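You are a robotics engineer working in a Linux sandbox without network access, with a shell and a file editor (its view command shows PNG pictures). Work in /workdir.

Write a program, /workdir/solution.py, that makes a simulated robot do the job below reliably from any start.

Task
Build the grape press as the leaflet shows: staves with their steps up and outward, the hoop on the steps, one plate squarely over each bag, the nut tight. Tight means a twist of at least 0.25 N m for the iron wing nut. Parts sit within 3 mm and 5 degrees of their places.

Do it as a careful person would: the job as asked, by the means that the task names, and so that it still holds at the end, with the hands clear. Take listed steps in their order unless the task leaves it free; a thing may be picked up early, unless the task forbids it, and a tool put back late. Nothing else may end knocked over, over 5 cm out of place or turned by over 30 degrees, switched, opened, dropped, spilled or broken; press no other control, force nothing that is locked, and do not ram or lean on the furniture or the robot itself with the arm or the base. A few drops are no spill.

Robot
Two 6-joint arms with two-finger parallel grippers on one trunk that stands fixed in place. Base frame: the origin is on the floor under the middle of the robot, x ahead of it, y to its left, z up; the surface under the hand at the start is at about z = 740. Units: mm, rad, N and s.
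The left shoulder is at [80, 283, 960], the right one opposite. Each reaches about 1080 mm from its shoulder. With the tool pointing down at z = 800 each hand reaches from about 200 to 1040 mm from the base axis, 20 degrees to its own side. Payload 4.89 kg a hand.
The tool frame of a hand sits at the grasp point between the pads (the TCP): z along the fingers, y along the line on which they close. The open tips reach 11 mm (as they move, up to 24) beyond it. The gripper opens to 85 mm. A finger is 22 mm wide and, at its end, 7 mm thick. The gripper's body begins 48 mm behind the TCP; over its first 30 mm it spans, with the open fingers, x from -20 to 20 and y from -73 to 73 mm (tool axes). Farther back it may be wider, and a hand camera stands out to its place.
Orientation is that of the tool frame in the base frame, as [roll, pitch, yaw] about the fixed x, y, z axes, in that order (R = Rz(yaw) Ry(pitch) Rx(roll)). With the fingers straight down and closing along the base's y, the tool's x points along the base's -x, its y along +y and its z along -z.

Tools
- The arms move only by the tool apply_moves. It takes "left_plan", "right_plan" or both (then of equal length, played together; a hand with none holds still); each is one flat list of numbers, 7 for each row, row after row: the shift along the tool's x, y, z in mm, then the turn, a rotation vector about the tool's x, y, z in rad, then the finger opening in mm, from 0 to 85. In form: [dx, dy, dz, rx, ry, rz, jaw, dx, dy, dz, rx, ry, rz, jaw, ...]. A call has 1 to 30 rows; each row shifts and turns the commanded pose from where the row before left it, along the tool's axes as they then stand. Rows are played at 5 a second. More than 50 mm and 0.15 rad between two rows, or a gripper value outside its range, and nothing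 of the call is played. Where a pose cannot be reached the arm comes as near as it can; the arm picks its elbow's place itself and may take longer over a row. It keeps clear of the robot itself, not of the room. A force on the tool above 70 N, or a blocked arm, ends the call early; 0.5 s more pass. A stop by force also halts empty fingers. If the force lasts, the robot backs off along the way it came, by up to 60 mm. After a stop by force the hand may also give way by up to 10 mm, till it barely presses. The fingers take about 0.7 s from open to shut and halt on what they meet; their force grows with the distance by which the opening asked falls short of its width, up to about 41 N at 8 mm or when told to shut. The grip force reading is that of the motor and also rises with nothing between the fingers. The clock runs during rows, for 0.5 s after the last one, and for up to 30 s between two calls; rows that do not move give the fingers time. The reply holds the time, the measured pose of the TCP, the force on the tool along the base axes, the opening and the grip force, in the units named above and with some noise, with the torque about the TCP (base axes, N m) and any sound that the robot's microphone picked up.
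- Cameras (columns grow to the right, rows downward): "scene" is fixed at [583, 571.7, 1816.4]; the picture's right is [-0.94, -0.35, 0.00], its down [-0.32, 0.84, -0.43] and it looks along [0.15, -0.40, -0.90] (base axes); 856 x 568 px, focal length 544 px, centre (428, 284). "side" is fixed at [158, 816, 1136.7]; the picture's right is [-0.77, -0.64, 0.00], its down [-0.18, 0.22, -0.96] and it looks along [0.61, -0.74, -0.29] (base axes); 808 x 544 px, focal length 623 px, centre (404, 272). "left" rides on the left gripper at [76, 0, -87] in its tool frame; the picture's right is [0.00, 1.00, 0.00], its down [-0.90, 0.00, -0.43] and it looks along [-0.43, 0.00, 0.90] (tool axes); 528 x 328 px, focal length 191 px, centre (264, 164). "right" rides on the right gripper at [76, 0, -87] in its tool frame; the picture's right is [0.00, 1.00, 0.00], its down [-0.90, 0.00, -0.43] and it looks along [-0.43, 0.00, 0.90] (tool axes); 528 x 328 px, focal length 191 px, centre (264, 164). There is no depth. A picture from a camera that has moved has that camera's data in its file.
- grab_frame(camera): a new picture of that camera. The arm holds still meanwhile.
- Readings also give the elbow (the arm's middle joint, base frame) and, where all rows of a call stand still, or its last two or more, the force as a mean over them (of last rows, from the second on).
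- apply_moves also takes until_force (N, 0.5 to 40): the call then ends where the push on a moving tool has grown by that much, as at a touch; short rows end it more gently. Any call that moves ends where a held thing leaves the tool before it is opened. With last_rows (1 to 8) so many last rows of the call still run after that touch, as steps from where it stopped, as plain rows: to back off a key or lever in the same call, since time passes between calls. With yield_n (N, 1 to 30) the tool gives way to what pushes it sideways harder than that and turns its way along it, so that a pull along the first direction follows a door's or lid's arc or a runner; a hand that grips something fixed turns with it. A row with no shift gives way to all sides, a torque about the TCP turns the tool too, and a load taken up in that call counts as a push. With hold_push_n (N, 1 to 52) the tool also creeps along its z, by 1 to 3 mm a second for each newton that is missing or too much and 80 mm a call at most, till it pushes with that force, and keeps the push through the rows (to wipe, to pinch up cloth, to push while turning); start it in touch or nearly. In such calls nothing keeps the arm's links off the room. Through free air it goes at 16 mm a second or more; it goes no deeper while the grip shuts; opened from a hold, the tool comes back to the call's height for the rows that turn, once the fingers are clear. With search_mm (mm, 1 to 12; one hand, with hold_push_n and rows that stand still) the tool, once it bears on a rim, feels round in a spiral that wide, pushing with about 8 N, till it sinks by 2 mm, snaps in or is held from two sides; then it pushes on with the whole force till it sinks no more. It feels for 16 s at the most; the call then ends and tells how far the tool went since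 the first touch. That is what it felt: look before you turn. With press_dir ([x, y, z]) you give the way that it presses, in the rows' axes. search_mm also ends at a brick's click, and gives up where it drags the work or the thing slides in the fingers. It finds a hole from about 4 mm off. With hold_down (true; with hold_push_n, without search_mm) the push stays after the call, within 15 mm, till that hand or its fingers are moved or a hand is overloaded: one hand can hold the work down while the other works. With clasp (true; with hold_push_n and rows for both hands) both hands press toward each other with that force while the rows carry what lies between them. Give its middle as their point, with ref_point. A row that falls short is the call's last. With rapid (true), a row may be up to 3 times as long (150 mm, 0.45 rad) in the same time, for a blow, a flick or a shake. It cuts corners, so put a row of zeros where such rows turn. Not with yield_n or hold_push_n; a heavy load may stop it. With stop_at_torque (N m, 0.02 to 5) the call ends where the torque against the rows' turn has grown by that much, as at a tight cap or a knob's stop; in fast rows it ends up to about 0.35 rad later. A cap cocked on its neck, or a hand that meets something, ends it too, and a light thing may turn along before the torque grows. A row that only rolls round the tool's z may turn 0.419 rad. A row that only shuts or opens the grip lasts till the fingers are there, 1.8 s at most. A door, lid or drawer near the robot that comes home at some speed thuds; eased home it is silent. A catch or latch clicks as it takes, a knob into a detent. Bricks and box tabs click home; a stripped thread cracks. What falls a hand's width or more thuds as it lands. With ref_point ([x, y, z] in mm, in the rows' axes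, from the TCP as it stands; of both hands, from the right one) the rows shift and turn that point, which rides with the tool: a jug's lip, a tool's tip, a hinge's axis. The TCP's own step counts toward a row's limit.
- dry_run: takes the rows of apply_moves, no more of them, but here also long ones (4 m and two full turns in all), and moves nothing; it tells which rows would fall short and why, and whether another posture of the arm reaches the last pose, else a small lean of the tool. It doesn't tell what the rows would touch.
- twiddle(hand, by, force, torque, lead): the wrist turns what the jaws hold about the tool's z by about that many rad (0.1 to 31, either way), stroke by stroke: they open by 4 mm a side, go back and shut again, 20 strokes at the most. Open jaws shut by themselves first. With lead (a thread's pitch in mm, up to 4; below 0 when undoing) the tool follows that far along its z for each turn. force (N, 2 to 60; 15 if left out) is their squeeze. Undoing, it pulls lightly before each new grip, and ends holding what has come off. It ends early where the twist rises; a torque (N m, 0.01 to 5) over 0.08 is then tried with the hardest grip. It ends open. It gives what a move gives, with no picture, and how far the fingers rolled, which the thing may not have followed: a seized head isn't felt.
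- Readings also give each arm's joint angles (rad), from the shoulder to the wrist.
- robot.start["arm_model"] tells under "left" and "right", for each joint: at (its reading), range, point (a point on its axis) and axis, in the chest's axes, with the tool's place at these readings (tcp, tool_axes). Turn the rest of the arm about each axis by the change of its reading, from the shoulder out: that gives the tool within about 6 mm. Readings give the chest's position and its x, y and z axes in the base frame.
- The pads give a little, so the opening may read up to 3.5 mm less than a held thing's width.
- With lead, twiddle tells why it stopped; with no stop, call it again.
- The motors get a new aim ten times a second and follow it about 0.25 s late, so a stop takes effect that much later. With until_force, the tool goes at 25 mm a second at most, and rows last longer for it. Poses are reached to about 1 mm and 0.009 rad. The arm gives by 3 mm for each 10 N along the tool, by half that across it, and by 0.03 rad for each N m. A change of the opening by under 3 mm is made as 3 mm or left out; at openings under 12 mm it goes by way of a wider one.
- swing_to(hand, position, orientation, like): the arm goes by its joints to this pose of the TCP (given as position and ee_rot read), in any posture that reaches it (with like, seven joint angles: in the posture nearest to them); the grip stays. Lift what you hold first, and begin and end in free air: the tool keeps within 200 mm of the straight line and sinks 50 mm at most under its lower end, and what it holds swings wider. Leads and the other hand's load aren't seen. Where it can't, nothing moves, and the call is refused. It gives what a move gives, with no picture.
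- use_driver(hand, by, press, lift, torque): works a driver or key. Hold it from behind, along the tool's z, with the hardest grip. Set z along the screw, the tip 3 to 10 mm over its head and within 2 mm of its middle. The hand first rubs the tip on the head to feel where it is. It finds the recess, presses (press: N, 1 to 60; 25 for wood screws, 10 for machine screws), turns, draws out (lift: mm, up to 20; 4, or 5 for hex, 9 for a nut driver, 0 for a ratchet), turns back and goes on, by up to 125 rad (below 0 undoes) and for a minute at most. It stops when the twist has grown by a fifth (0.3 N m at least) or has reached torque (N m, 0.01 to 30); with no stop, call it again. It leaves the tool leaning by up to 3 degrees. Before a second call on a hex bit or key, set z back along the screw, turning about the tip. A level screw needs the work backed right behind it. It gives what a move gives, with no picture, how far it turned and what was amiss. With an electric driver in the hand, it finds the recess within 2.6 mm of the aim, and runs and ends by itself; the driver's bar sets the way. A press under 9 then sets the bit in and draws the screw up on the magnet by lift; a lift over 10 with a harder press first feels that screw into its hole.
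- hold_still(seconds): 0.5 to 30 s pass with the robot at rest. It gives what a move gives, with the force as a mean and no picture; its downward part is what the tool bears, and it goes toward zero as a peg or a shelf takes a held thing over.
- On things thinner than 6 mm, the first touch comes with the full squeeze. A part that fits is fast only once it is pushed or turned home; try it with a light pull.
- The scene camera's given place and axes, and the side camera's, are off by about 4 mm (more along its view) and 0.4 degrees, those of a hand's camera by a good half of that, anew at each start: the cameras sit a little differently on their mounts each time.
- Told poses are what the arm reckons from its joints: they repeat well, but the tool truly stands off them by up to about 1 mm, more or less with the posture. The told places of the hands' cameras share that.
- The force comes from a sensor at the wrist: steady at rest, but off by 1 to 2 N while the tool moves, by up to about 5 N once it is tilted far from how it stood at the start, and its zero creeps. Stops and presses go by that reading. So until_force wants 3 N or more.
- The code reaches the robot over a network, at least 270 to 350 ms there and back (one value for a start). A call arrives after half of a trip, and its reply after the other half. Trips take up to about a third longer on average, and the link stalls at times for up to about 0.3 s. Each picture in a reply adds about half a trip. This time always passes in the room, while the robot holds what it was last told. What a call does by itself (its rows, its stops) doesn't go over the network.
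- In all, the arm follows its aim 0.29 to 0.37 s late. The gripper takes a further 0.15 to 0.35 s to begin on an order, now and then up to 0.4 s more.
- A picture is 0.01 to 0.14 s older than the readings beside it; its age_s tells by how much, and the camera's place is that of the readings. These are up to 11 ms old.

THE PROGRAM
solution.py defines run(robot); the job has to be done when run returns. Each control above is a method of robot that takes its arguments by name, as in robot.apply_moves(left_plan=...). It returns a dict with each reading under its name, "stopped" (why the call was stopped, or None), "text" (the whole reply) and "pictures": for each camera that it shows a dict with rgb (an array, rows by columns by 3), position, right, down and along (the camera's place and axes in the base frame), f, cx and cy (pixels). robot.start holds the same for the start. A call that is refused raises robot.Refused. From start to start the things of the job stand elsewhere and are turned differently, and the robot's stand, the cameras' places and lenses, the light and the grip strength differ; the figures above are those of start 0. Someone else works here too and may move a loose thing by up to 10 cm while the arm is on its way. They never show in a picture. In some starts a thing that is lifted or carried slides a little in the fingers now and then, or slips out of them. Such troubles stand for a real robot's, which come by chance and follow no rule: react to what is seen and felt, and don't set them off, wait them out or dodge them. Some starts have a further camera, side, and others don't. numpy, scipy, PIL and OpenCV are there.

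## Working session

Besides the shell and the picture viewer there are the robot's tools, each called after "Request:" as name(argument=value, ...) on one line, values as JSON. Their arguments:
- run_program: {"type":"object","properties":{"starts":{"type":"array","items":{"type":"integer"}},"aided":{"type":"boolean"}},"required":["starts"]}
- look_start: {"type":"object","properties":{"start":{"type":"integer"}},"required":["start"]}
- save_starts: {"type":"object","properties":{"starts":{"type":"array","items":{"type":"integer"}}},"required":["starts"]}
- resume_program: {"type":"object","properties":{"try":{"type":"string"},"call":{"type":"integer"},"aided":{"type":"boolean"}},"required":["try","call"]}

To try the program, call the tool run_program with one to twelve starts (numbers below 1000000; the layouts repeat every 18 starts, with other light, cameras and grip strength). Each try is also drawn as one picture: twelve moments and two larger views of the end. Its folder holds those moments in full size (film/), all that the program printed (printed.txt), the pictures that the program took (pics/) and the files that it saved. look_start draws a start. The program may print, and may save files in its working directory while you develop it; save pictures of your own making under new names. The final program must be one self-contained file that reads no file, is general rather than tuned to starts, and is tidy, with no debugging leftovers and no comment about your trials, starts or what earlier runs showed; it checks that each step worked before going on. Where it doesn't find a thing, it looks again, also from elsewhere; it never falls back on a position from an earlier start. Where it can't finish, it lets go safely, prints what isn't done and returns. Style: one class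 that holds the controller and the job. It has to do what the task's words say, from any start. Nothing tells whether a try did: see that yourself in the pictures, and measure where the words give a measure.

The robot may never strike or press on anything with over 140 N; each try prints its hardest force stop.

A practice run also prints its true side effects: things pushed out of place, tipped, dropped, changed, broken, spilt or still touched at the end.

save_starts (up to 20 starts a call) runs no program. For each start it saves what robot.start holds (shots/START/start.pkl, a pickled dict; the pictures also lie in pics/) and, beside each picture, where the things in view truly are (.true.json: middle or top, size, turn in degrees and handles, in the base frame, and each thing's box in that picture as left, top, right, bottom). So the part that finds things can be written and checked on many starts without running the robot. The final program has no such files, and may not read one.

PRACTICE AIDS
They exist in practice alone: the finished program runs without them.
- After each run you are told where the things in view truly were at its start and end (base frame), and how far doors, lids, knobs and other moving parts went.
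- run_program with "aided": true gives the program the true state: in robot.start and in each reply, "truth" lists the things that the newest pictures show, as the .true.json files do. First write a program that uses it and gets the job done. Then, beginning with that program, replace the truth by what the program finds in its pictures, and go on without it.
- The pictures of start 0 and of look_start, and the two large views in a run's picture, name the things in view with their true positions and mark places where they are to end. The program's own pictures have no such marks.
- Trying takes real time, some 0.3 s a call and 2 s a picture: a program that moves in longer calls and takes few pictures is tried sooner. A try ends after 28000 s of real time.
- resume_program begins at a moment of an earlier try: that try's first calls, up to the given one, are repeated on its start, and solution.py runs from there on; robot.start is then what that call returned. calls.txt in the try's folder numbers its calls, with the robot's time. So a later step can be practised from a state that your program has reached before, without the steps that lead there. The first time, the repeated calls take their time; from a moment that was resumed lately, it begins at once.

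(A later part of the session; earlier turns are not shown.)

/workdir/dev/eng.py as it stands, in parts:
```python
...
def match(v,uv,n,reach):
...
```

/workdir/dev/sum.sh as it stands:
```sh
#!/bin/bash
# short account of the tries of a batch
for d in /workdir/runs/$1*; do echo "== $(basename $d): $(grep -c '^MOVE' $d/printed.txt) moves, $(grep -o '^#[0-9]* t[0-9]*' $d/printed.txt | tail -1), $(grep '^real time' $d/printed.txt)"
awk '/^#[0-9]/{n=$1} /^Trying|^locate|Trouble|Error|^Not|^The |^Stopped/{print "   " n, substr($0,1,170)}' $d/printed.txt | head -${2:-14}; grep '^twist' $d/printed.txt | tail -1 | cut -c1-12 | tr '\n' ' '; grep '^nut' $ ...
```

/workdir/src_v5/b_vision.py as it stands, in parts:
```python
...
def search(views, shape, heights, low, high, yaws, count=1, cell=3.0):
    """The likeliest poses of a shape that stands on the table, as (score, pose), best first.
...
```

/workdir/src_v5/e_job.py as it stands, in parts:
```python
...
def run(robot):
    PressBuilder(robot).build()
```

```bash
cd /workdir && dev/sum.sh 028 32 | cut -c1-165
```

```text
== 028_start10: 34 moves, #759 t2131, real time 2803 cpu 249
   #39 The dev drop bag 22/52 at [-26. 139. 237.]
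   #39 Trying again, as the bag slipped out of the fingers.
   #49 locate bag 0.78 [651.74 143.72 820.1 ] [ 0.29 -0.95  0.09] [ 0.07 -0.07 -0.99] spot [623.72 188.84 839.3 ] hover -1.0
   #75 locate bag 0.5 [ 980.72 -184.52  765.  ] [0. 0. 1.] [-0.8 -0.6  0. ] spot [ 949.79 -169.94  755.3 ] hover -0.8
   #78 Trying again, as the bag is not where it was.
   #87 locate bag 0.52 [ 981. -185.  765.] [0. 0. 1.] [-0.8 -0.6  0. ] spot [ 980.72 -184.52  755.3 ] hover -0.8
   #90 Trying again, as the bag is not where it was.
   #99 locate bag 0.54 [ 984.55 -183.85  762.52] [-0.86 -0.51  0.11] [0.09 0.06 0.99] spot [ 981.  -185.   755.3] hover -0.8
   #110 locate bag 0.56 [1003.63 -184.45  764.42] [-0.26 -0.1   0.96] [0.82 0.51 0.27] spot [1004.55 -183.85  755.3 ] hover -7.8
   #115 Trying again, as the fingers did not close on the bag.
   #126 locate bag 0.56 [ 985.38 -170.25  767.11] [-0.25 -0.07  0.96] [0.83 0.5  0.26] spot [1003.37 -183.95  755.3 ] hover -5.8
   #128 Trying again, as the bag is not where it was.
   #136 locate bag 0.51 [ 983.13 -175.1   765.  ] [0. 0. 1.] [0.86 0.5  0.  ] spot [ 985.38 -170.25  755.3 ] hover -0.8
   #141 Trying again, as the fingers did not close on the bag.
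   #153 locate bag 0.59 [ 987.09 -179.99  764.17] [-0.26 -0.11  0.96] [0.8  0.53 0.28] spot [ 982.4 -174.8  755.3] hover -8.3
   #164 locate bag 0.54 [1001.39 -176.77  765.  ] [0. 0. 1.] [0.84 0.55 0.  ] spot [1007.09 -179.99  755.3 ] hover -0.8
   #175 locate bag 0.53 [1003.4  -177.16  765.  ] [0. 0. 1.] [-0.87 -0.5   0.  ] spot [1021.39 -176.77  755.3 ] hover -0.8
   #186 locate bag 0.59 [1020.44 -180.24  765.  ] [0. 0. 1.] [-0.81 -0.58  0.  ] spot [1023.4  -177.16  755.3 ] hover -0.8
   #186 The dev skip bag no grip [ 371. -230.   25.] [0. 0. 1.]
   #197 The dev drop bag 42/57 at [-82. -35. 378.]
   #197 Trying again, as the bag slipped out of the fingers.
   #209 locate bag 0.82 [618.83  30.01 811.41] [-0.61 -0.78  0.15] [-0.16 -0.06 -0.99] spot [568.19  15.33 814.3 ] hover -114.2
   #212 Trying again, as the bag is not where it was.
   #221 locate bag 0.78 [618.86  30.31 810.98] [-0.62 -0.78  0.12] [-0.14 -0.04 -0.99] spot [618.83  30.01 800.3 ] hover -118.2
   #225 Trying again, as the bag is not where it was.
   #235 locate bag 0.81 [619.21  30.09 810.91] [-0.62 -0.78  0.14] [-0.15 -0.05 -0.99] spot [618.86  30.31 800.3 ] hover -116.7
   #239 Trying again, as the bag is not where it was.
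   #249 locate bag 0.8 [619.44  29.86 811.45] [-0.61 -0.78  0.15] [-0.16 -0.07 -0.98] spot [619.21  30.09 800.3 ] hover -116.0
   #253 Trying again, as the bag is not where it was.
   #263 locate bag 0.79 [619.07  30.34 811.04] [-0.62 -0.78  0.12] [-0.14 -0.04 -0.99] spot [619.44  29.86 800.3 ] hover -120.3
   #267 Trying again, as the bag is not where it was.
   #277 locate bag 0.78 [619.3   30.14 811.28] [-0.61 -0.78  0.16] [-0.17 -0.07 -0.98] spot [619.07  30.34 800.3 ] hover -118.2
== 028_start12: 27 moves, #661 t1934, real time 2846 cpu 449
   #58 locate bag 0.82 [741.69   1.51 809.79] [0. 0. 1.] [1.   0.05 0.  ] spot [741.14   1.73 800.3 ] hover -4.6
   #332 The dev drop plate 3/22 at [ 135. -434.   63.]
   #332 Trying again, as the plate slipped out of the fingers.
   #343 locate plate 0.89 [ 826.47 -416.38  758.75] [0. 0. 1.] [ 0.66 -0.75  0.  ] spot [ 835.91 -434.17  755.3 ] hover -0.8
   #407 Trying again, as the nut slipped out of the fingers.
   #418 locate nut 0.96 [ 551.82 -278.24  754.85] [0. 0. 1.] [-1.    0.02  0.  ] spot [ 552.24 -279.07  755.3 ] hover -0.8
   #428 The dev drop nut 11/23 at [-26. -92. 236.]
   #428 Trying again, as the nut slipped out of the fingers.
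   #438 locate nut 0.23 [677.66 -90.43 897.63] [-0.   -0.07 -1.  ] [-0.72 -0.69  0.05] spot [674.69 -92.75 814.3 ] hover -4.0
   #458 locate nut 0.0 [1171.63 -540.64  754.85] [0. 0. 1.] [0.22 0.98 0.  ] spot [1171.63 -540.64  755.3 ] hover -0.8
   #466 locate nut 0.23 [676.35 -92.75 892.66] [-0.21 -0.12 -0.97] [ 0.8   0.54 -0.24] spot [674.69 -92.75 814.3 ] hover -7.8
   #494 locate nut 0.93 [ 731.52 -300.77  755.1 ] [ 1.   -0.08  0.01] [-0.01 -0.    1.  ] spot [ 731.09 -300.86  755.3 ] hover -1.8
   #517 locate nut 0.93 [ 693.84 -228.71  755.04] [ 0.41  0.91 -0.  ] [0. 0. 1.] spot [ 720.7 -280.3  755.3] hover -1.8
   #540 locate nut 0.96 [ 703.3  -296.17  754.98] [-0.57  0.82 -0.  ] [ 0.01  0.   -1.  ] spot [ 760.7 -300.3  755.3] hover -1.8
   #563 locate nut 0.94 [ 655.49 -255.35  754.85] [-0.19  0.98 -0.  ] [ 0. -0. -1.] spot [ 700.7 -280.3  755.3] hover -2.0
   #580 Trying again, as the nut is not where it was.
   #590 locate nut 0.95 [ 661.1  -338.25  754.8 ] [-0.41 -0.91 -0.01] [-0.01 -0.01  1.  ] spot [ 640.44 -284.31  755.3 ] hover -2.1
   #597 Trying again, as the nut slipped out of the fingers.
   #608 locate nut 0.92 [ 612.42 -441.87  754.86] [ 0.15 -0.61 -0.78] [ 0.19 -0.75  0.63] spot [ 646.82 -340.17  755.3 ] hover -1.4
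   #621 locate nut 0.93 [ 609.47 -442.44  754.99] [ 0.15 -0.61 -0.77] [-0.19  0.75 -0.63] spot [ 632.42 -441.87  755.3 ] hover -1.3
   #634 locate nut 0.91 [ 619.09 -443.24  755.15] [ 0.15 -0.61 -0.78] [ 0.19 -0.75  0.63] spot [ 629.47 -442.44  755.3 ] hover -1.1
   #647 locate nut 0.92 [ 619.59 -442.9   754.64] [ 0.15 -0.61 -0.78] [-0.19  0.76 -0.62] spot [ 639.09 -443.24  755.3 ] hover -1.6
   #660 locate nut 0.9 [ 620.34 -441.45  754.94] [ 0.15 -0.61 -0.78] [ 0.19 -0.76  0.63] spot [ 639.59 -442.9   755.3 ] hover -1.3
   #660 The dev skip nut no grip [ -80. -441.   15.] [ 0.15 -0.61 -0.78]
== 028_start16: 25 moves, #746 t2001, real time 2695 cpu 268
   #296 The dev drop hoop 24/29 at [-16.  14. 280.]
   #296 Trying again, as the hoop slipped out of the fingers.
   #306 locate hoop 0.42 [667.3   12.15 748.  ] [0. 0. 1.] [ 0.01 -1.    0.  ] spot [634.17  14.45 849.53] hover -145.8
   #333 locate hoop 0.13 [661.18 -12.9  748.  ] [0. 0. 1.] [-0.97  0.26  0.  ] spot [662.94  -7.63 870.  ] hover -145.8
   #342 locate hoop 0.11 [649.03   2.74 864.87] [-0.01  0.05  1.  ] [-1.   -0.03 -0.01] spot [634.17  14.45 849.53] hover -27.4
   #369 locate hoop 0.38 [662.11 -24.55 748.  ] [0. 0. 1.] [-0.37  0.93  0.  ] spot [661.45 -23.75 840.46] hover -145.8
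   #369 The dev skip hoop unseen [-16.  14. 154.] [-0.  0.  1.]
   #369 Trying again, as the hoop is nowhere to be seen.
   #387 locate stave 0.49 [668.34  67.72 834.84] [ 0.   -0.12  0.99] [0.31 0.94 0.12] spot [669.58  68.05 814.3 ] hover -13.9
   #414 locate stave 0.53 [670.04  68.31 834.64] [-0.02 -0.14  0.99] [0.28 0.95 0.13] spot [669.01  58.95 847.8 ] hover -14.6
   #437 locate stave 0.67 [664.8   73.79 835.77] [-0.06 -0.    1.  ] [0.26 0.96 0.02] spot [664.86  73.09 811.5 ] hover -26.7
   #455 locate stave 0.79 [708.49  54.05 835.61] [0.12 0.02 0.99] [ 0.7  0.7 -0.1] spot [708.53  54.18 813.5 ] hover -13.7
   #464 locate stave 0.68 [578.89 -19.61 834.42] [0. 0. 1.] [-0.97 -0.23  0.  ] spot [579.01 -18.32 814.3 ] hover -15.4
   #473 locate stave 0.61 [578.08 -19.46 834.77] [0. 0. 1.] [-0.97 -0.26  0.  ] spot [598.2  -48.48 814.3 ] hover -100.5
   #479 Trying again, as the fingers met something on the way to the stave.
   #490 locate stave 0.82 [706.1   55.38 835.02] [0.06 0.05 1.  ] [ 0.71  0.7  -0.08] spot [708.63  54.12 813.5 ] hover -13.3
   #516 Trying again, as the stave is not where it was.
   #525 locate stave 0.61 [664.98  68.49 837.28] [-0.14 -0.1   0.99] [0.22 0.97 0.13] spot [664.8   73.79 811.5 ] hover -24.4
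   #542 Trying again, as the stave is not where it was.
   #551 locate stave 0.66 [576.13 -19.56 834.39] [0. 0. 1.] [-0.97 -0.24  0.  ] spot [578.89 -19.61 870.  ] hover -101.4
   #581 Trying again, as the stave does not go into its place.
   #596 locate stave 0.96 [831.04  -1.61 790.  ] [0. 0. 1.] [0.5  0.87 0.  ] spot [829.86   0.03 755.3 ] hover -0.8
   #614 locate stave 0.89 [735.94  85.06 804.19] [ 0.69  0.72 -0.11] [-0.06 -0.09 -0.99] spot [703.69  53.09 811.5 ] hover -1.1
   #623 locate stave 0.6 [ 693.7  -111.17  773.95] [-0.97 -0.22  0.06] [ 0.2  -0.94 -0.27] spot [577.93 -29.29 812.2 ] hover -38.0
   #651 locate stave 0.74 [594.85 -61.49 836.8 ] [-0.03 -0.18  0.98] [-0.7  -0.69 -0.15] spot [595.13 -61.15 814.3 ] hover -11.9
   #676 Trying again, as the stave shifted in the fingers.
   #678 Trying again, as the stave shifted in the fingers.
   #693 locate stave 0.91 [809.7   76.81 790.  ] [0. 0. 1.] [0.52 0.85 0.  ] spot [809.86  80.03 755.3 ] hover -0.8
   #730 Trying again, as the stave does not go into its place.
   #745 locate stave 0.9 [809.43  78.93 790.  ] [0. 0. 1.] [0.52 0.85 0.  ] spot [809.86  80.03 755.3 ] hover -0.8
   #745 Stopped, as the work makes no headway. Not done: placing 4 x stave, placing 2 x plate, placing 1 x block, placing 1 x nut, tightening the nut.
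== 028_start3: 26 moves, #599 t1579, real time 2122 cpu 207
   #57 The dev drop bag 5/51 at [-118. -379.   73.]
   #57 Trying again, as the bag slipped out of the fingers.
   #67 locate bag 0.91 [ 532.82 -282.56  765.  ] [0. 0. 1.] [ 1.   -0.03  0.  ] spot [ 531.05 -279.9   755.3 ] hover -0.8
   #316 The dev drop hoop 15/27 at [-11.  52. 300.]
   #316 Trying again, as the hoop slipped out of the fingers.
   #326 locate hoop 0.71 [639.23 143.8  851.58] [-0.34  0.5   0.79] [0.94 0.2  0.28] spot [638.7  151.28 800.3 ] hover -48.5
   #344 locate stave 0.82 [572.37  77.79 834.71] [-0.09 -0.04  1.  ] [-0.96 -0.26 -0.1 ] spot [572.    77.99 813.1 ] hover -89.3
   #353 locate stave 0.79 [718.6  118.11 835.32] [-0.09 -0.03  1.  ] [0.96 0.25 0.1 ] spot [718.56 117.43 814.3 ] hover -106.6
   #362 locate stave 0.82 [580.29 119.14 834.88] [ 0.1  -0.01  0.99] [-0.96  0.26  0.1 ] spot [580.23 119.16 814.3 ] hover -70.1
   #388 Trying again, as the stave is not where it was.
   #397 locate stave 0.85 [722.87 118.84 834.41] [0. 0. 1.] [0.96 0.27 0.  ] spot [718.6  118.11 814.3 ] hover -13.6
   #400 Trying again, as the stave is not where it was.
   #408 locate stave 0.85 [573.42  78.56 834.2 ] [-0.06 -0.01  1.  ] [-0.97 -0.25 -0.06] spot [572.37  77.79 813.1 ] hover -14.3
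   #426 Trying again, as the stave is not where it was.
   #435 locate stave 0.83 [575.76 119.17 834.36] [0. 0. 1.] [-0.97  0.26  0.  ] spot [580.29 119.14 814.3 ] hover -14.0
   #487 The dev drop plate 1/41 at [ -26. -361.   52.]
   #487 Trying again, as the plate slipped out of the fingers.
   #497 locate plate 0.93 [ 634.5  -264.44  758.75] [0. 0. 1.] [ 0.99 -0.13  0.  ] spot [ 622.95 -261.8   755.3 ] hover -0.8
   #523 The dev drop block 9/21 at [  94. -129.  160.]
   #523 Trying again, as the block slipped out of the fingers.
   #533 locate block 0.42 [756.78 -27.58 760.38] [-0.26 -0.36 -0.9 ] [-0.15  0.93 -0.33] spot [743.56 -29.42 777.3 ] hover -22.4
   #561 locate block 0.42 [677.89 217.62 780.93] [ 0.29  0.9  -0.32] [0.45 0.17 0.88] spot [685.68 215.28 777.3 ] hover -138.4
   #570 locate block 0.47 [755.45 -28.   760.38] [-0.23 -0.38 -0.9 ] [-0.23  0.91 -0.33] spot [743.56 -29.42 777.3 ] hover -22.4
   #598 locate block 0.48 [698.84 209.89 766.49] [ 0.32  0.73 -0.6 ] [-0.73 -0.22 -0.65] spot [709.02 208.33 777.3 ] hover -144.9
   #598 The dev skip block unseen [  94. -129.   72.] [-0.  0.  1.]
== 028_start4: 25 moves, #509 t1281, real time 1671 cpu 144
   #36 Trying again, as the bag slipped out of the fingers.
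   #46 locate bag 0.83 [ 576.83 -308.54  765.  ] [0. 0. 1.] [ 0.98 -0.18  0.  ] spot [ 572.92 -304.98  755.3 ] hover -0.8
   #55 The dev drop bag 8/31 at [-119. -306.  158.]
   #55 Trying again, as the bag slipped out of the fingers.
   #65 locate bag 0.81 [ 593.35 -292.09  765.  ] [0. 0. 1.] [ 0.95 -0.31  0.  ] spot [ 580.35 -306.4   755.3 ] hover -0.8
   #329 The dev drop hoop 1/27 at [ 60. 354.  58.]
   #329 Trying again, as the hoop slipped out of the fingers.
   #339 locate hoop 0.95 [759.16 354.4  748.  ] [0. 0. 1.] [0.92 0.4  0.  ] spot [758.91 353.52 755.3 ] hover -0.8
   #382 The dev drop plate 1/21 at [ 131. -296.   54.]
   #382 Trying again, as the plate slipped out of the fingers.
   #393 locate plate 0.91 [ 819.52 -289.96  758.75] [0. 0. 1.] [ 0.99 -0.12  0.  ] spot [ 829.88 -296.13  755.3 ] hover -0.8
   #446 The dev drop block 8/23 at [ 222. -212.  128.]
   #446 Trying again, as the block slipped out of the fingers.
   #457 locate block 0.93 [ 914.51 -200.49  753.  ] [0. 0. 1.] [-0.79  0.61  0.  ] spot [ 921.86 -212.01  755.3 ] hover -0.8
   #483 The dev drop nut 2/22 at [ -95. -416.   52.]
   #483 Trying again, as the nut slipped out of the fingers.
   #493 locate nut 0.96 [ 602.83 -418.7   754.85] [0. 0. 1.] [-0.01 -1.    0.  ] spot [ 604.37 -416.55  755.3 ] hover -0.8
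   #508 The press is built and the nut is tight.
== 028_start7: 27 moves, #554 t1403, real time 1826 cpu 142
   #59 The dev drop bag 8/28 at [-126.  300.  158.]
   #59 Trying again, as the bag slipped out of the fingers.
   #70 locate bag 0.83 [563.33 359.52 765.  ] [0. 0. 1.] [-0.77 -0.63  0.  ] spot [574.53 349.94 755.3 ] hover -0.8
   #115 The dev drop stave 4/39 at [ 99. 179. 143.]
   #115 Trying again, as the stave slipped out of the fingers.
   #125 locate stave 0.88 [783.11 229.06 782.69] [-0.55  0.    0.83] [-0.83 -0.01 -0.55] spot [799.53 229.09 777.3 ] hover -29.4
   #210 The dev drop stave 26/28 at [ 19. -76. 128.]
   #210 Trying again, as the stave slipped out of the fingers.
   #220 locate stave 0.82 [713.58 -40.94 842.06] [-0.27 -0.39  0.88] [ 0.25 -0.91 -0.32] spot [719.61 -25.51 811.5 ] hover -3.3
   #260 Trying again, as the stave is not where it was.
   #269 locate stave 0.94 [745.32 228.95 795.51] [-0.14 -0.    0.99] [-0.99 -0.01 -0.14] spot [751.   229.11 796.  ] hover -17.8
   #364 locate stave 0.81 [646.01 103.78 834.44] [0. 0. 1.] [-0.71  0.71  0.  ] spot [645.97 103.9  800.3 ] hover -13.6
   #443 The dev drop plate 13/21 at [146. -64. 198.]
   #443 Trying again, as the plate slipped out of the fingers.
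   #453 locate plate 0.88 [844.55  -1.57 758.75] [0. 0. 1.] [ 0.78 -0.63  0.  ] spot [845.83 -14.17 755.3 ] hover -58.8
   #528 The dev drop nut 11/24 at [  86. -229.  151.]
   #528 Trying again, as the nut slipped out of the fingers.
   #538 locate nut 0.92 [ 784.1  -172.68  754.85] [0. 0. 1.] [ 0.89 -0.46  0.  ] spot [ 786.08 -179.04  755.3 ] hover -0.8
   #553 The press is built and the nut is tight.
== 028_start8: 28 moves, #726 t2041, real time 2811 cpu 410
   #58 The dev drop bag 10/31 at [ -31. -318.  128.]
   #58 Trying again, as the bag slipped out of the fingers.
   #68 locate bag 0.7 [ 664.57 -271.96  764.74] [ 0.73 -0.69  0.  ] [-0.28 -0.3  -0.91] spot [ 669.02 -317.55  755.3 ] hover -13.3
   #92 locate bag 0.84 [ 741.46 -330.42  765.  ] [0. 0. 1.] [0.88 0.48 0.  ] spot [ 760.09 -319.54  755.3 ] hover -0.8
   #363 The dev drop plate 10/27 at [  -1. -155.  220.]
   #363 Trying again, as the plate slipped out of the fingers.
   #374 locate plate 0.88 [ 676.41 -185.75  780.75] [0. 0. 1.] [0.99 0.11 0.  ] spot [ 699.42 -155.03  777.3 ] hover -0.8
   #409 The dev drop plate 7/24 at [ 181. -217.  123.]
   #409 Trying again, as the plate slipped out of the fingers.
   #419 locate plate 0.91 [ 889.96 -235.67  758.75] [0. 0. 1.] [-0.45  0.89  0.  ] spot [ 881.22 -216.89  755.3 ] hover -0.8
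   #444 The dev drop block 1/24 at [ 192. -111.   49.]
   #444 Trying again, as the block slipped out of the fingers.
   #454 locate block 0.91 [ 891.87 -111.18  753.  ] [0. 0. 1.] [-0.75  0.66  0.  ] spot [ 892.2  -110.76  755.3 ] hover -0.8
   #480 The dev drop nut 11/24 at [  54. -249.  149.]
   #480 Trying again, as the nut slipped out of the fingers.
   #490 locate nut 0.93 [ 822.35 -363.33  754.35] [ 0.84 -0.54  0.  ] [ 0.01  0.   -1.  ] spot [ 753.99 -248.46  755.3 ] hover -2.5
   #510 locate nut 0.0 [1173.37 -562.83  755.98] [1.   0.03 0.  ] [ 0.01 -0.26  0.97] spot [1173.37 -562.83  755.3 ] hover -0.8
   #518 locate nut 0.94 [ 822.13 -363.18  754.56] [ 0.84 -0.54 -0.  ] [-0.  0. -1.] spot [ 822.35 -363.33  755.3 ] hover -2.3
   #542 locate nut 0.95 [ 858.84 -337.63  754.3 ] [ 0.89 -0.46 -0.  ] [-0. -0. -1.] spot [ 860.09 -279.54  755.3 ] hover -2.5
   #564 locate nut 0.3 [747.81 -78.77 762.92] [-0.3   0.41  0.86] [-0.66  0.56 -0.5 ] spot [ 880.09 -259.54  755.3 ] hover -134.6
   #592 locate nut 0.36 [775.95  61.42 753.18] [-0.76 -0.58  0.3 ] [0.2  0.23 0.95] spot [718.51  80.39 870.  ] hover -123.8
   #601 locate nut 0.92 [ 806.45 -351.3   754.16] [0.93 0.38 0.01] [ 0.    0.01 -1.  ] spot [ 880.09 -259.54  755.3 ] hover -2.7
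   #629 locate nut 0.95 [ 806.78 -351.    754.5 ] [0.92 0.39 0.  ] [ 0. -0. -1.] spot [ 806.53 -350.6   755.3 ] hover -2.3
   #653 locate nut 0.93 [ 821.63 -464.78  754.46] [-0.7   0.72 -0.01] [-0.01  0.01  1.  ] spot [ 820.09 -359.54  755.3 ] hover -2.4
   #673 locate nut 0.95 [ 817.93 -499.43  754.03] [ 0.5  -0.36 -0.79] [-0.64  0.46 -0.62] spot [ 800.09 -419.54  755.3 ] hover -2.1
   #686 locate nut 0.92 [ 817.85 -499.38  754.18] [ 0.51 -0.36 -0.79] [-0.64  0.46 -0.62] spot [ 830.87 -451.13  755.3 ] hover -2.0
   #699 locate nut 0.93 [ 817.94 -499.68  754.31] [ 0.5  -0.35 -0.79] [-0.64  0.46 -0.61] spot [ 830.79 -451.09  755.3 ] hover -1.8
   #712 locate nut 0.94 [ 817.84 -499.58  754.09] [ 0.51 -0.35 -0.79] [ 0.64 -0.46  0.62] spot [ 830.88 -451.38  755.3 ] hover -2.1
   #725 locate nut 0.94 [ 818.03 -499.53  754.29] [ 0.51 -0.35 -0.78] [-0.64  0.46 -0.62] spot [ 830.78 -451.28  755.3 ] hover -1.9
   #725 The dev skip nut no grip [ 118. -500.   14.] [ 0.51 -0.35 -0.78]
== 028_start9: 33 moves, #880 t2625, real time 3562 cpu 550
   #56 The dev drop bag 5/29 at [-103.  359.  138.]
   #56 Trying again, as the bag slipped out of the fingers.
   #66 locate bag 0.83 [601.68 272.08 765.  ] [0. 0. 1.] [-0.77  0.64  0.  ] spot [596.92 258.67 755.3 ] hover -0.8
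   #307 The dev drop hoop 6/30 at [122. 335.  98.]
   #307 Trying again, as the hoop slipped out of the fingers.
   #317 locate hoop 0.98 [821.14 245.65 760.05] [-0.01  0.14  0.99] [-0.04  0.99 -0.14] spot [822.23 234.33 755.3 ] hover -0.5
   #361 The dev drop plate 14/28 at [   9. -148.  241.]
   #361 Trying again, as the plate slipped out of the fingers.
   #373 locate plate 0.31 [ 780.49 -277.44  758.62] [ 0.69  0.02 -0.73] [0.73 0.02 0.69] spot [ 708.3  -248.31  777.3 ] hover -22.8
   #401 locate plate 0.38 [ 772.77 -271.39  774.2 ] [ 0.92  0.03 -0.39] [0.39 0.08 0.92] spot [ 756.37 -288.27  755.3 ] hover -20.4
   #411 locate plate 0.37 [ 783.98 -282.78  758.62] [ 0.69  0.02 -0.73] [0.73 0.02 0.69] spot [ 708.3  -248.31  777.3 ] hover -22.8
   #439 locate plate 0.89 [ 775.4  -310.5   769.27] [ 0.96 -0.02 -0.28] [-0.28  0.13 -0.95] spot [ 779.15 -288.3   755.3 ] hover -15.8
   #472 locate plate 0.87 [ 907.26 -191.89  758.75] [0. 0. 1.] [0.34 0.94 0.  ] spot [ 919.79 -160.39  755.3 ] hover -0.8
   #479 Trying again, as the plate slipped out of the fingers.
   #490 locate plate 0.84 [ 908.14 -194.34  758.75] [0. 0. 1.] [0.31 0.95 0.  ] spot [ 907.91 -191.94  755.3 ] hover -0.8
   #520 Trying again, as the plate slipped out of the fingers.
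   #530 locate plate 0.92 [ 870.83 -531.92  758.75] [0. 0. 1.] [-0.06 -1.    0.  ] spot [ 857.62 -536.6   755.3 ] hover -0.8
   #535 Trying again, as the fingers did not close on the plate.
   #545 locate plate 0.87 [ 907.02 -482.71  758.75] [0. 0. 1.] [-0.05 -1.    0.  ] spot [ 871.39 -531.91  755.3 ] hover -0.8
   #586 The dev drop nut 9/22 at [  53. -240.  136.]
   #586 Trying again, as the nut slipped out of the fingers.
   #597 locate nut 0.94 [ 757.8  -331.67  754.65] [-0.39 -0.92 -0.01] [ 0.    0.01 -1.  ] spot [ 752.85 -340.55  755.3 ] hover -2.2
   #619 locate nut 0.94 [ 827.86 -431.71  754.6 ] [ 0.8 -0.6  0. ] [-0. -0.  1.] spot [ 819.79 -360.39  755.3 ] hover -2.2
   #639 Trying again, as the nut shifted in the fingers.
   #652 locate nut 0.96 [ 638.72 -362.33  754.88] [ 0.76 -0.65  0.01] [ 0.01 -0.01 -1.  ] spot [ 639.79 -360.39  755.3 ] hover -2.1
   #669 Trying again, as the nut is not where it was.
   #678 locate nut 0.96 [ 642.39 -367.42  754.76] [ 0.38 -0.92  0.01] [-0.    0.01  1.  ] spot [ 642.25 -363.02  755.3 ] hover -2.1
   #702 locate nut 0.96 [ 577.3  -355.38  754.56] [-0.49 -0.87  0.  ] [0. 0. 1.] spot [ 639.79 -360.39  755.3 ] hover -2.3
   #725 locate nut 0.95 [ 716.68 -322.28  755.01] [ 0.11  0.62 -0.78] [-0.13 -0.77 -0.62] spot [ 659.79 -420.39  755.3 ] hover -1.2
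   #753 locate nut 0.13 [705.64 -17.85 755.98] [-0.23 -0.97  0.  ] [-0.25  0.06 -0.97] spot [705.91 -12.67 870.  ] hover -145.8
   #762 locate nut 0.92 [ 716.47 -322.05  754.52] [ 0.11  0.61 -0.79] [-0.13 -0.78 -0.62] spot [ 716.68 -322.28  755.3 ] hover -1.6
   #775 locate nut 0.92 [ 720.37 -321.11  754.74] [ 0.1   0.6  -0.79] [0.13 0.78 0.61] spot [ 736.47 -322.05  755.3 ] hover -1.4
```

```bash
cd /workdir && cat > dev/slips.py <<'E'
import glob,re,numpy as np
def vec(s): return np.array([float(x) for x in s.split()])
tot={}
for f in sorted(glob.glob('/workdir/runs/0[12]*/printed.txt')):
    L=open(f).read().splitlines();run=f.split('/')[-2]
    if int(run[:3]) in (12,13,14,15,21,24,25,26): continue
    mv=None;n=0;ns=0
    for i,l in enumerate(L):
        if l.startswith('MOVE'): mv=l;mi=i;n+=1
        if ('slipped out' in l or 'shifted in' in l) and 'dev drop' not in L[i-1]:
            calls=[x for x in L[mi:i] if re.match(r'#\d+ t\d+',x)]
            P=[(int(re.match(r'#\d+ t(\d+)',x).group(1)),vec(re.search(r'\[([^\]]*)\]',x).group(1)),float(re.search(r' w ([\d.]+) ([\d.]+)',x).group(2))) for x in calls]
            k=next((j for j,p in enumerate(P) if p[2]>15),0)
            m=re.findall(r'\[([^\]]*)\]',mv);goal=vec(m[1])
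            nxt=next((x for x in L[i:] if x.startswith('locate')),'')
            mm=re.findall(r'\[([^\]]*)\]',nxt)
            print(run,f'move{n}',mv.split()[1],'OUT' if 'slipped' in l else 'shift',f'dt {P[-1][0]-P[k][0]} up {P[-1][1][2]-P[k][1][2]:.0f} far {np.linalg.norm((P[-1][1]-P[k][1])[:2]):.0f} togo {np.linalg.norm((P[-1][1]-goal)[:2]):.0f}','-> z-axis',mm[1] if mm else '', 'h',round(vec(mm[0])[2]) if mm else '');ns+=1
    tot[run]=(n,ns)
print(len(tot),'runs',sum(n for n,_ in tot.values()),'moves',sum(s>0 for _,s in tot.values()),'with slips')
E
python dev/slips.py
```

```text
016_start3 move17 plate OUT dt 2 up 25 far 0 togo 516 -> z-axis 0. 0. 1. h 759Traceback (most recent call last):
  File "/workdir/dev/slips.py", line 14, in <module>
    m=re.findall(r'\[([^\]]*)\]',mv);goal=vec(m[1])
    return _compile(pattern, flags).findall(string)
           ~~~~~~~~~~~~~~~~~~~~~~~~~~~~~~~~^^^^^^^^
TypeError: expected string or bytes-like object, got 'NoneType'
```

```bash
cd /workdir && sed -i "s/if ('slipped out' in l or 'shifted in' in l) and/if mv and ('slipped out' in l or 'shifted in' in l) and/" dev/slips.py && python dev/slips.py
```

```text
016_start3 move17 plate OUT dt 2 up 25 far 0 togo 516 -> z-axis 0. 0. 1. h 759
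020_start1 move3 stave OUT dt 6 up 95 far 1 togo 150 -> z-axis 0. 0. 1. h 795
020_start1 move17 hoop OUT dt 2 up 32 far 0 togo 477 -> z-axis 0. 0. 1. h 748
022_start22 move4 stave OUT dt 2 up 32 far 0 togo 156 -> z-axis 0. 0. 1. h 795
022_start26 move14 stave OUT dt 5 up 103 far 0 togo 178 -> z-axis -0.34  0.9  -0.28 h 941
023_start0 move1 bag OUT dt 5 up 72 far 96 togo 359 -> z-axis 0. 0. 1. h 765
023_start0 move3 bag OUT dt 7 up 103 far 137 togo 287 -> z-axis -0.84  0.54  0.01 h 763
027_start37 move5 stave OUT dt 6 up 92 far 1 togo 113 -> z-axis 0.99 0.02 0.12 h 780
028_start12 move20 nut OUT dt 2 up 32 far 1 togo 316 -> z-axis 0. 0. 1. h 755
028_start12 move27 nut OUT dt 5 up 118 far 14 togo 41 -> z-axis  0.15 -0.61 -0.78 h 755
028_start16 move24 stave shift dt 13 up 78 far 109 togo 1 -> z-axis 0. 0. 1. h 790
028_start16 move24 stave shift dt 17 up 91 far 76 togo 40 -> z-axis 0. 0. 1. h 790
028_start4 move1 bag OUT dt 3 up 34 far 1 togo 305 -> z-axis 0. 0. 1. h 765
028_start9 move20 plate OUT dt 5 up 173 far 1 togo 205 -> z-axis 0. 0. 1. h 759
028_start9 move22 plate OUT dt 2 up 32 far 0 togo 478 -> z-axis 0. 0. 1. h 759
028_start9 move29 nut shift dt 6 up 32 far 85 togo 4 -> z-axis  0.76 -0.65  0.01 h 755
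53 runs 900 moves 10 with slips
```

```bash
cd /workdir && awk '/^#518 /{f=1} /^#690 /{f=0} f' runs/028_start8/printed.txt | grep -v 'grab_frame\|^   guess\|^   flips\|^review\|^off place\| w 85\.[0-9] ' | cut -c1-175 | head -90; sed -n '/^def model/,/^def /p' src/a_shapes.py | head -120
```

```text
locate nut 0.94 [ 822.13 -363.18  754.56] [ 0.84 -0.54 -0.  ] [-0.  0. -1.] spot [ 822.35 -363.33  755.3 ] hover -2.3
==== STEP nut after call 518
MOVE nut right [ 809.6  -355.21  754.62] [ 847.7  -277.91  772.55] w 22 grip [-15.98   9.23  11.  ] [ 0.87 -0.5   0.  ] cam [ 0.5   0.87 -0.  ] cost 2.09 32 False
#519 t1298 r n30 [ 843.1 -350.6  822.3] F [-1.3, -0.8, -0.9] w 37.4 0.0   
#520 t1301 r n10 [ 837.3 -333.2  813.6] F [-1.1, -0.8, -0.8] w 36.6 0.1   
confirm nut 0.75 [0.06 0.  ]
#522 t1303 r n2 [ 834.  -336.8  807.5] F [-0.8, -1.4, -0.9] w 36.6 0.1   
#523 t1306 r n4 [ 823.1 -354.2  770.8] F [-0.9, -1.2, -1.0] w 36.6 0.1 {'until_force': 8}  
#524 t1307 r n1 [ 823.2 -354.2  770.9] F [-0.9, -0.7, -0.7] w 21.8 27.8   left_mean force: [-0.29, 0.64, 0.04] | right_mean force: [-0.87, -0.97, -0.7]
#525 t1310 r n6 [ 822.9 -354.4  802.7] F [-1.0, -1.0, -3.1] w 21.8 27.8   
#526 t1313 r n6 [ 807.9 -355.3  887.6] F [-1.6, -0.9, -2.7] w 21.8 27.9   
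#527 t1318 r n21 [ 848.5 -295.7  917.9] F [4.2, 4.8, -0.8] w 21.8 27.7   
#528 t1320 r n8 [ 849.1 -295.2  817.9] F [4.4, 4.0, -0.1] w 21.8 27.6   
#529 t1323 r n4 [ 849.  -295.4  786.4] F [4.4, 4.7, 1.8] w 21.8 28.2 {'until_force': 5} stopped in row 3 (right hand): the force on the tool changed by as much as was asked; t
#530 t1324 r n1 [ 848.9 -295.5  786.2] F [4.0, 4.2, 0.6] w 31.8 0.4   left_mean force: [-0.35, 0.99, 0.49] | right_mean force: [4.11, 4.22, 1.11]
#531 t1326 r n5 [ 830.1 -336.6  807.5] F [4.1, 4.1, 1.0] w 31.4 0.0   
confirm nut 0.0 [0.04 0.  ]
==== LOCATE nut after call 532
#533 t1330 r n7 [ 829.7 -336.5  907.5] F [3.4, 3.8, 0.9] w 84.7 0.0   
#534 t1335 r n19 [ 836.4 -204.4  903.2] F [-0.7, -1.3, -0.8] w 84.7 0.0   
#535 t1337 r n5 [ 880.7 -204.9  887.6] F [-0.7, -0.6, -0.4] w 84.7 0.1   
#537 t1341 r n17 [ 810.8 -265.7  901.3] F [-1.2, 0.6, 0.8] w 84.7 0.0   
#539 t1346 r n17 [ 838.4 -356.3  887.7] F [-0.2, 2.3, 1.0] w 84.7 0.0   
#541 t1351 r n17 [ 908.1 -294.2  901.1] F [-0.2, 0.5, 0.3] w 84.7 0.2   
locate nut 0.95 [ 858.84 -337.63  754.3 ] [ 0.89 -0.46 -0.  ] [-0. -0. -1.] spot [ 860.09 -279.54  755.3 ] hover -2.5
==== STEP nut after call 542
MOVE nut right [ 845.68 -330.74  754.3 ] [ 892.48 -261.17  772.55] w 22 grip [-15.98  -9.23  11.  ] [ 0.87  0.5  -0.  ] cam [ 0.5  -0.87  0.  ] cost 2.14 32 False
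#543 t1376 r n19 [ 839.1 -366.7  814.4] F [0.5, 3.0, 0.9] w 37.7 0.1   
confirm nut 0.83 [0.14 0.  ]
#545 t1378 r n2 [ 840.9 -362.7  806.9] F [1.2, 2.4, 1.0] w 37.7 0.1   
#546 t1381 r n4 [ 851.1 -344.4  770.4] F [1.0, 2.7, 1.2] w 37.7 0.1 {'until_force': 8}  
#547 t1382 r n1 [ 850.9 -344.5  770.4] F [0.3, 3.1, 1.2] w 21.8 27.5   left_mean force: [-0.5, 0.25, 0.51] | right_mean force: [0.64, 2.73, 1.3]
#548 t1385 r n6 [ 850.9 -344.3  802. ] F [0.8, 2.3, -1.0] w 21.8 28.2   
#549 t1392 r n30 [ 883.9 -281.   866.9] F [3.6, 4.8, -0.8] w 21.8 28.6   
#550 t1393 r n4 [ 886.1 -277.1  878.3] F [3.8, 4.6, -0.7] w 21.8 27.5   
#551 t1396 r n6 [ 886.2 -276.7  818.1] F [4.1, 5.3, -1.3] w 21.8 27.9   
#552 t1398 r n4 [ 886.1 -277.5  786.4] F [5.0, 5.2, 1.6] w 21.8 27.6 {'until_force': 5} stopped in row 3 (right hand): the force on the tool changed by as much as was asked; t
#553 t1400 r n1 [ 886.1 -277.5  786.2] F [5.0, 5.2, 0.2] w 31.8 0.1   left_mean force: [-0.77, 0.93, 0.06] | right_mean force: [4.93, 5.17, 0.37]
#554 t1402 r n5 [ 892.9 -322.   807.7] F [3.6, 4.8, 0.3] w 31.4 0.1   
confirm nut 0.0 [0.01 0.  ]
==== LOCATE nut after call 555
#556 t1404 r n3 [ 893.3 -321.9  837.1] F [3.8, 4.7, 0.4] w 84.7 0.1   
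#557 t1409 r n18 [ 900.  -255.8  907.4] F [-1.3, 1.0, 0.6] w 84.7 0.1   
#559 t1414 r n17 [ 865.2 -182.6  888.1] F [-1.5, -0.3, -0.1] w 84.7 0.1   
#561 t1419 r n17 [ 802.5 -274.2  888.9] F [-0.6, 0.4, 0.7] w 84.7 0.1   
#563 t1424 r n17 [ 894.1 -337.6  888.1] F [0.0, 2.4, 1.7] w 84.7 0.1   
locate nut 0.3 [747.81 -78.77 762.92] [-0.3   0.41  0.86] [-0.66  0.56 -0.5 ] spot [ 880.09 -259.54  755.3 ] hover -134.6
#565 t1433 r n19 [ 429.8 -480.  1110.1] F [-0.8, 1.3, 0.9] w 84.7 0.0   
#575 t1454 r n11 [ 599.4 -400.1 1010.1] F [-1.3, -0.4, 0.6] w 84.7 0.0   
#577 t1457 r n10 [ 759.8 -429.6 1039.7] F [-1.3, 0.5, 1.0] w 84.7 0.1   
#579 t1461 r n11 [ 759.7 -200.  1040.6] F [0.0, 0.6, 1.5] w 84.7 0.1   
#581 t1464 r n9 [ 599.9 -180.6 1010.3] F [-0.3, 0.4, 1.4] w 84.7 0.1   
#583 t1468 r n14 [ 429.5 -480.3 1110. ] F [-0.7, 0.7, 0.8] w 84.7 0.1   
locate nut 0.36 [775.95  61.42 753.18] [-0.76 -0.58  0.3 ] [0.2  0.23 0.95] spot [718.51  80.39 870.  ] hover -123.8
#594 t1514 r n22 [ 893.8 -183.   887.4] F [-1.3, -0.6, -0.3] w 84.7 0.0   
#596 t1519 r n17 [ 802.3 -245.7  888.3] F [-1.0, -0.4, 0.4] w 84.7 0.1   
#598 t1524 r n17 [ 864.8 -337.5  888.1] F [0.3, 1.8, 1.2] w 84.7 0.1   
#600 t1529 r n17 [ 900.4 -263.2  907.9] F [-0.9, -0.1, 0.6] w 84.7 0.0   
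locate nut 0.92 [ 806.45 -351.3   754.16] [0.93 0.38 0.01] [ 0.    0.01 -1.  ] spot [ 880.09 -259.54  755.3 ] hover -2.7
#602 t1540 r n27 [ 430.1 -479.8 1109.9] F [-0.3, 0.5, 0.5] w 84.7 0.1   
#612 t1562 r n13 [ 599.2 -400.4 1009.5] F [-0.7, 0.7, 0.8] w 84.7 0.0   
#614 t1565 r n10 [ 759.3 -429.9 1040.4] F [-0.3, -0.3, 0.7] w 84.7 0.0   
#616 t1569 r n11 [ 759.8 -199.9 1040. ] F [-1.3, 0.6, 0.8] w 84.7 0.1   
#618 t1572 r n9 [ 599.4 -180.4 1010. ] F [-0.4, 0.7, 0.0] w 84.7 0.0   
#620 t1576 r n14 [ 429.8 -480.8 1109.8] F [-0.5, 0.8, 0.3] w 84.7 0.0   
#622 t1589 r n26 [ 878.1 -318.9  887.7] F [-1.1, 0.3, -0.4] w 84.7 0.0   
#624 t1594 r n17 [ 774.1 -279.1  888.5] F [-1.2, -0.5, 0.7] w 84.7 0.1   
#626 t1598 r n17 [ 734.5 -383.   888.1] F [0.1, 1.4, 0.7] w 84.7 0.0   
#628 t1603 r n17 [ 838.  -423.5  887.5] F [-0.1, 1.5, 1.1] w 84.7 0.0   
locate nut 0.95 [ 806.78 -351.    754.5 ] [0.92 0.39 0.  ] [ 0. -0. -1.] spot [ 806.53 -350.6   755.3 ] hover -2.3
==== STEP nut after call 629
MOVE nut right [ 793.09 -356.77  754.5 ] [ 810.18 -351.93  772.55] w 22 grip [-15.98   9.23  11.  ] [ 0.87 -0.5   0.  ] cam [ 0.5   0.87 -0.  ] cost 2.05 32 False
#630 t1635 r n30 [ 795.3 -328.   813. ] F [-1.2, -1.1, 0.2] w 37.7 0.1   
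#631 t1636 r n4 [ 789.8 -320.9  813.8] F [-2.1, -0.2, 0.3] w 37.7 0.1   
confirm nut 0.79 [0.08 0.  ]
#633 t1638 r n2 [ 790.6 -325.5  806.6] F [-1.7, -0.7, 0.4] w 37.7 0.1   
#634 t1641 r n4 [ 799.1 -344.6  770.9] F [-1.9, -0.5, 0.1] w 37.7 0.0 {'until_force': 8}  
#635 t1643 r n1 [ 799.  -344.6  770.9] F [-2.3, -0.9, 0.2] w 21.8 27.5   left_mean force: [-1.11, 0.12, -0.31] | right_mean force: [-2.18, -0.54, 0.32]
#636 t1645 r n6 [ 798.7 -344.7  802.3] F [-1.6, -1.4, -2.2] w 21.8 27.9   
#637 t1648 r n5 [ 799.2 -345.3  862.4] F [-1.2, -0.5, -1.6] w 21.8 27.8   
#638 t1652 r n19 [ 802.5 -368.2  878.3] F [3.1, 3.3, -0.3] w 21.8 27.5   
#639 t1654 r n6 [ 802.7 -368.5  817.8] F [3.5, 3.7, -1.2] w 21.8 27.9   
#640 t1657 r n4 [ 803.4 -368.2  787.2] F [3.9, 3.4, 1.7] w 21.8 28.0 {'until_force': 5} stopped in row 3 (right hand): the force on the tool changed by as much as was asked; t
#641 t1659 r n1 [ 803.4 -368.1  787. ] F [2.9, 3.9, 1.0] w 31.8 0.1   left_mean force: [-0.95, 0.81, 0.0] | right_mean force: [3.22, 3.52, 1.29]
#642 t1661 r n5 [ 765.4 -394.3  808.8] F [4.0, 4.8, 1.0] w 31.4 0.1   
confirm nut 0.0 [0. 0.]
==== LOCATE nut after call 643
#644 t1663 r n4 [ 797.9 -426.6  823.4] F [2.6, 4.7, 0.7] w 84.7 0.1   
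#645 t1668 r n18 [ 867.7 -392.3  916.4] F [-0.3, 0.9, 0.2] w 84.7 0.1   
#646 t1670 r n5 [ 867.9 -347.1  901. ] F [-0.6, 0.2, 0.7] w 84.7 0.1   
def model(kind):
    """The shape of a thing; its origin is where it stands, on its axis if it has one."""
    if kind == "press":
        solids = [lathe([(102, FLOOR), (100, 42)], circle(48))]
        solids += ring([(101, FLOOR), (107.8, 58), (112.2, 58), (106.3, 41.5), (101, 42)], 60)
        solids.append(box((-1.7, 1.7), (-62.5, 62.5), (FLOOR, 53)))
        for angle, side in itertools.product(circle(12) + PI / 12, range(4)):
            near, half = (15, 5) if side % 2 else (8, 10)
            wall = slab([(near, FLOOR), (near, SOCKET_TOP - 2.8), (near + 3.8, SOCKET_TOP),
                         (near + 3.8, FLOOR)], half)
            solids.append(apply(yawed(angle) @ frame((SOCKET_RADIUS, 0, 0)) @ yawed(side * PI / 2),
                                wall))
        solids.append(slab([(-106, 44), (-106, 35), (-135, 21), (-138, 29)], 4.5))
        return make_shape([("red", solid) for solid in solids], 3.0)
    if kind == "rim":
        return make_shape([("red", lathe([(112.2, 56), (112.2, 58)], circle(60)))], 4.0)
    if kind == "spindle":
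        outline = [(8, FLOOR), (8, SPINDLE_TOP - 3), (6, SPINDLE_TOP)]
        return make_shape([("white", lathe(outline, circle(16)))])
    if kind == "stave":
        tongue = [(-7, STEP), (-7, STAVE_TOP), (-1.7, STAVE_TOP), (0.9, 93), (0.9, STEP)]
        return make_shape([("wood", box((-7, 7), (-14.2, 14.2), (0, STEP))),
                           ("wood", slab(tongue, 14.2))], 2.0)
    if kind == "rack":
        return make_shape([("wood", box((-138, 138), (-28, 28), (0, RACK_TOP)))], 3.0)
    if kind == "bag":
        shape = make_shape([("purple", np.vstack([
            (segment(62, 18, z) - (40, 0, 0)) * (scale, scale, 1) + (40, 0, 0)
            for low, scale in ((0, 0.83), (5, 0.93), (14, 0.975)) for z in (low, BAG_TOP - low)]))])
        shape.edges.sharp[:] = False
        return shape
    if kind == "hoop":
        solids = ring([(79.4, 0), (79.4, 16), (82.4, 16), (82.4, 0)], 60)
        solids += [box((-2.7, 2.7), (82.2 * end, 106 * end), (0.3, 15.7)) for end in (-1, 1)]
        return make_shape([("iron", solid) for solid in solids])
    if kind == "plate":
        return make_shape([("wood", np.vstack([segment(66.3, 0.8, z) for z in (0, 13.5)])),
                           ("bar", box((26.3, 42.2), (-39.7, 39.7), (13.5, PLATE_TOP)))])
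    if kind == "block":
        boss = ring([(8.7, 12), (8.7, BLOCK_TOP), (19.8, BLOCK_TOP), (19.8, 12)], 30)
        return make_shape([("wood", lathe([(48, 0), (48, 12)], circle(60)))]
                          + [("red", solid) for solid in boss])
    if kind == "nut":
        wing = slab([(15, 4), (15, 19), (45, 29.7), (49.6, 26), (49.6, 17), (45, 10.6)], 3.4)
        solids = ring([(8.3, 0), (8.3, 21.8), (16, 21.8), (16, 0)], 30)
        solids += [apply(yawed(end * PI / 2), wing) for end in (-1, 1)]
        return make_shape([("iron", solid) for solid in solids], 2.0)
    if kind == "clutter":
        # The space that things may fill while they are not found yet.
        return make_shape([("wood", box((-250, 180), (-600, 600), (0, 110)))], 12.0)
    if kind == "leaflet":
        return make_shape([("white", slab([(0, 0), (150, 0), (150, 272), (0, 5)], 210))], 8.0)
    if kind == "jug":
        return make_shape([("blue", lathe([(45, 0), (60, 160)], circle(16)))], 8.0)
    raise ValueError(kind)


def finger_tip(opening):
```

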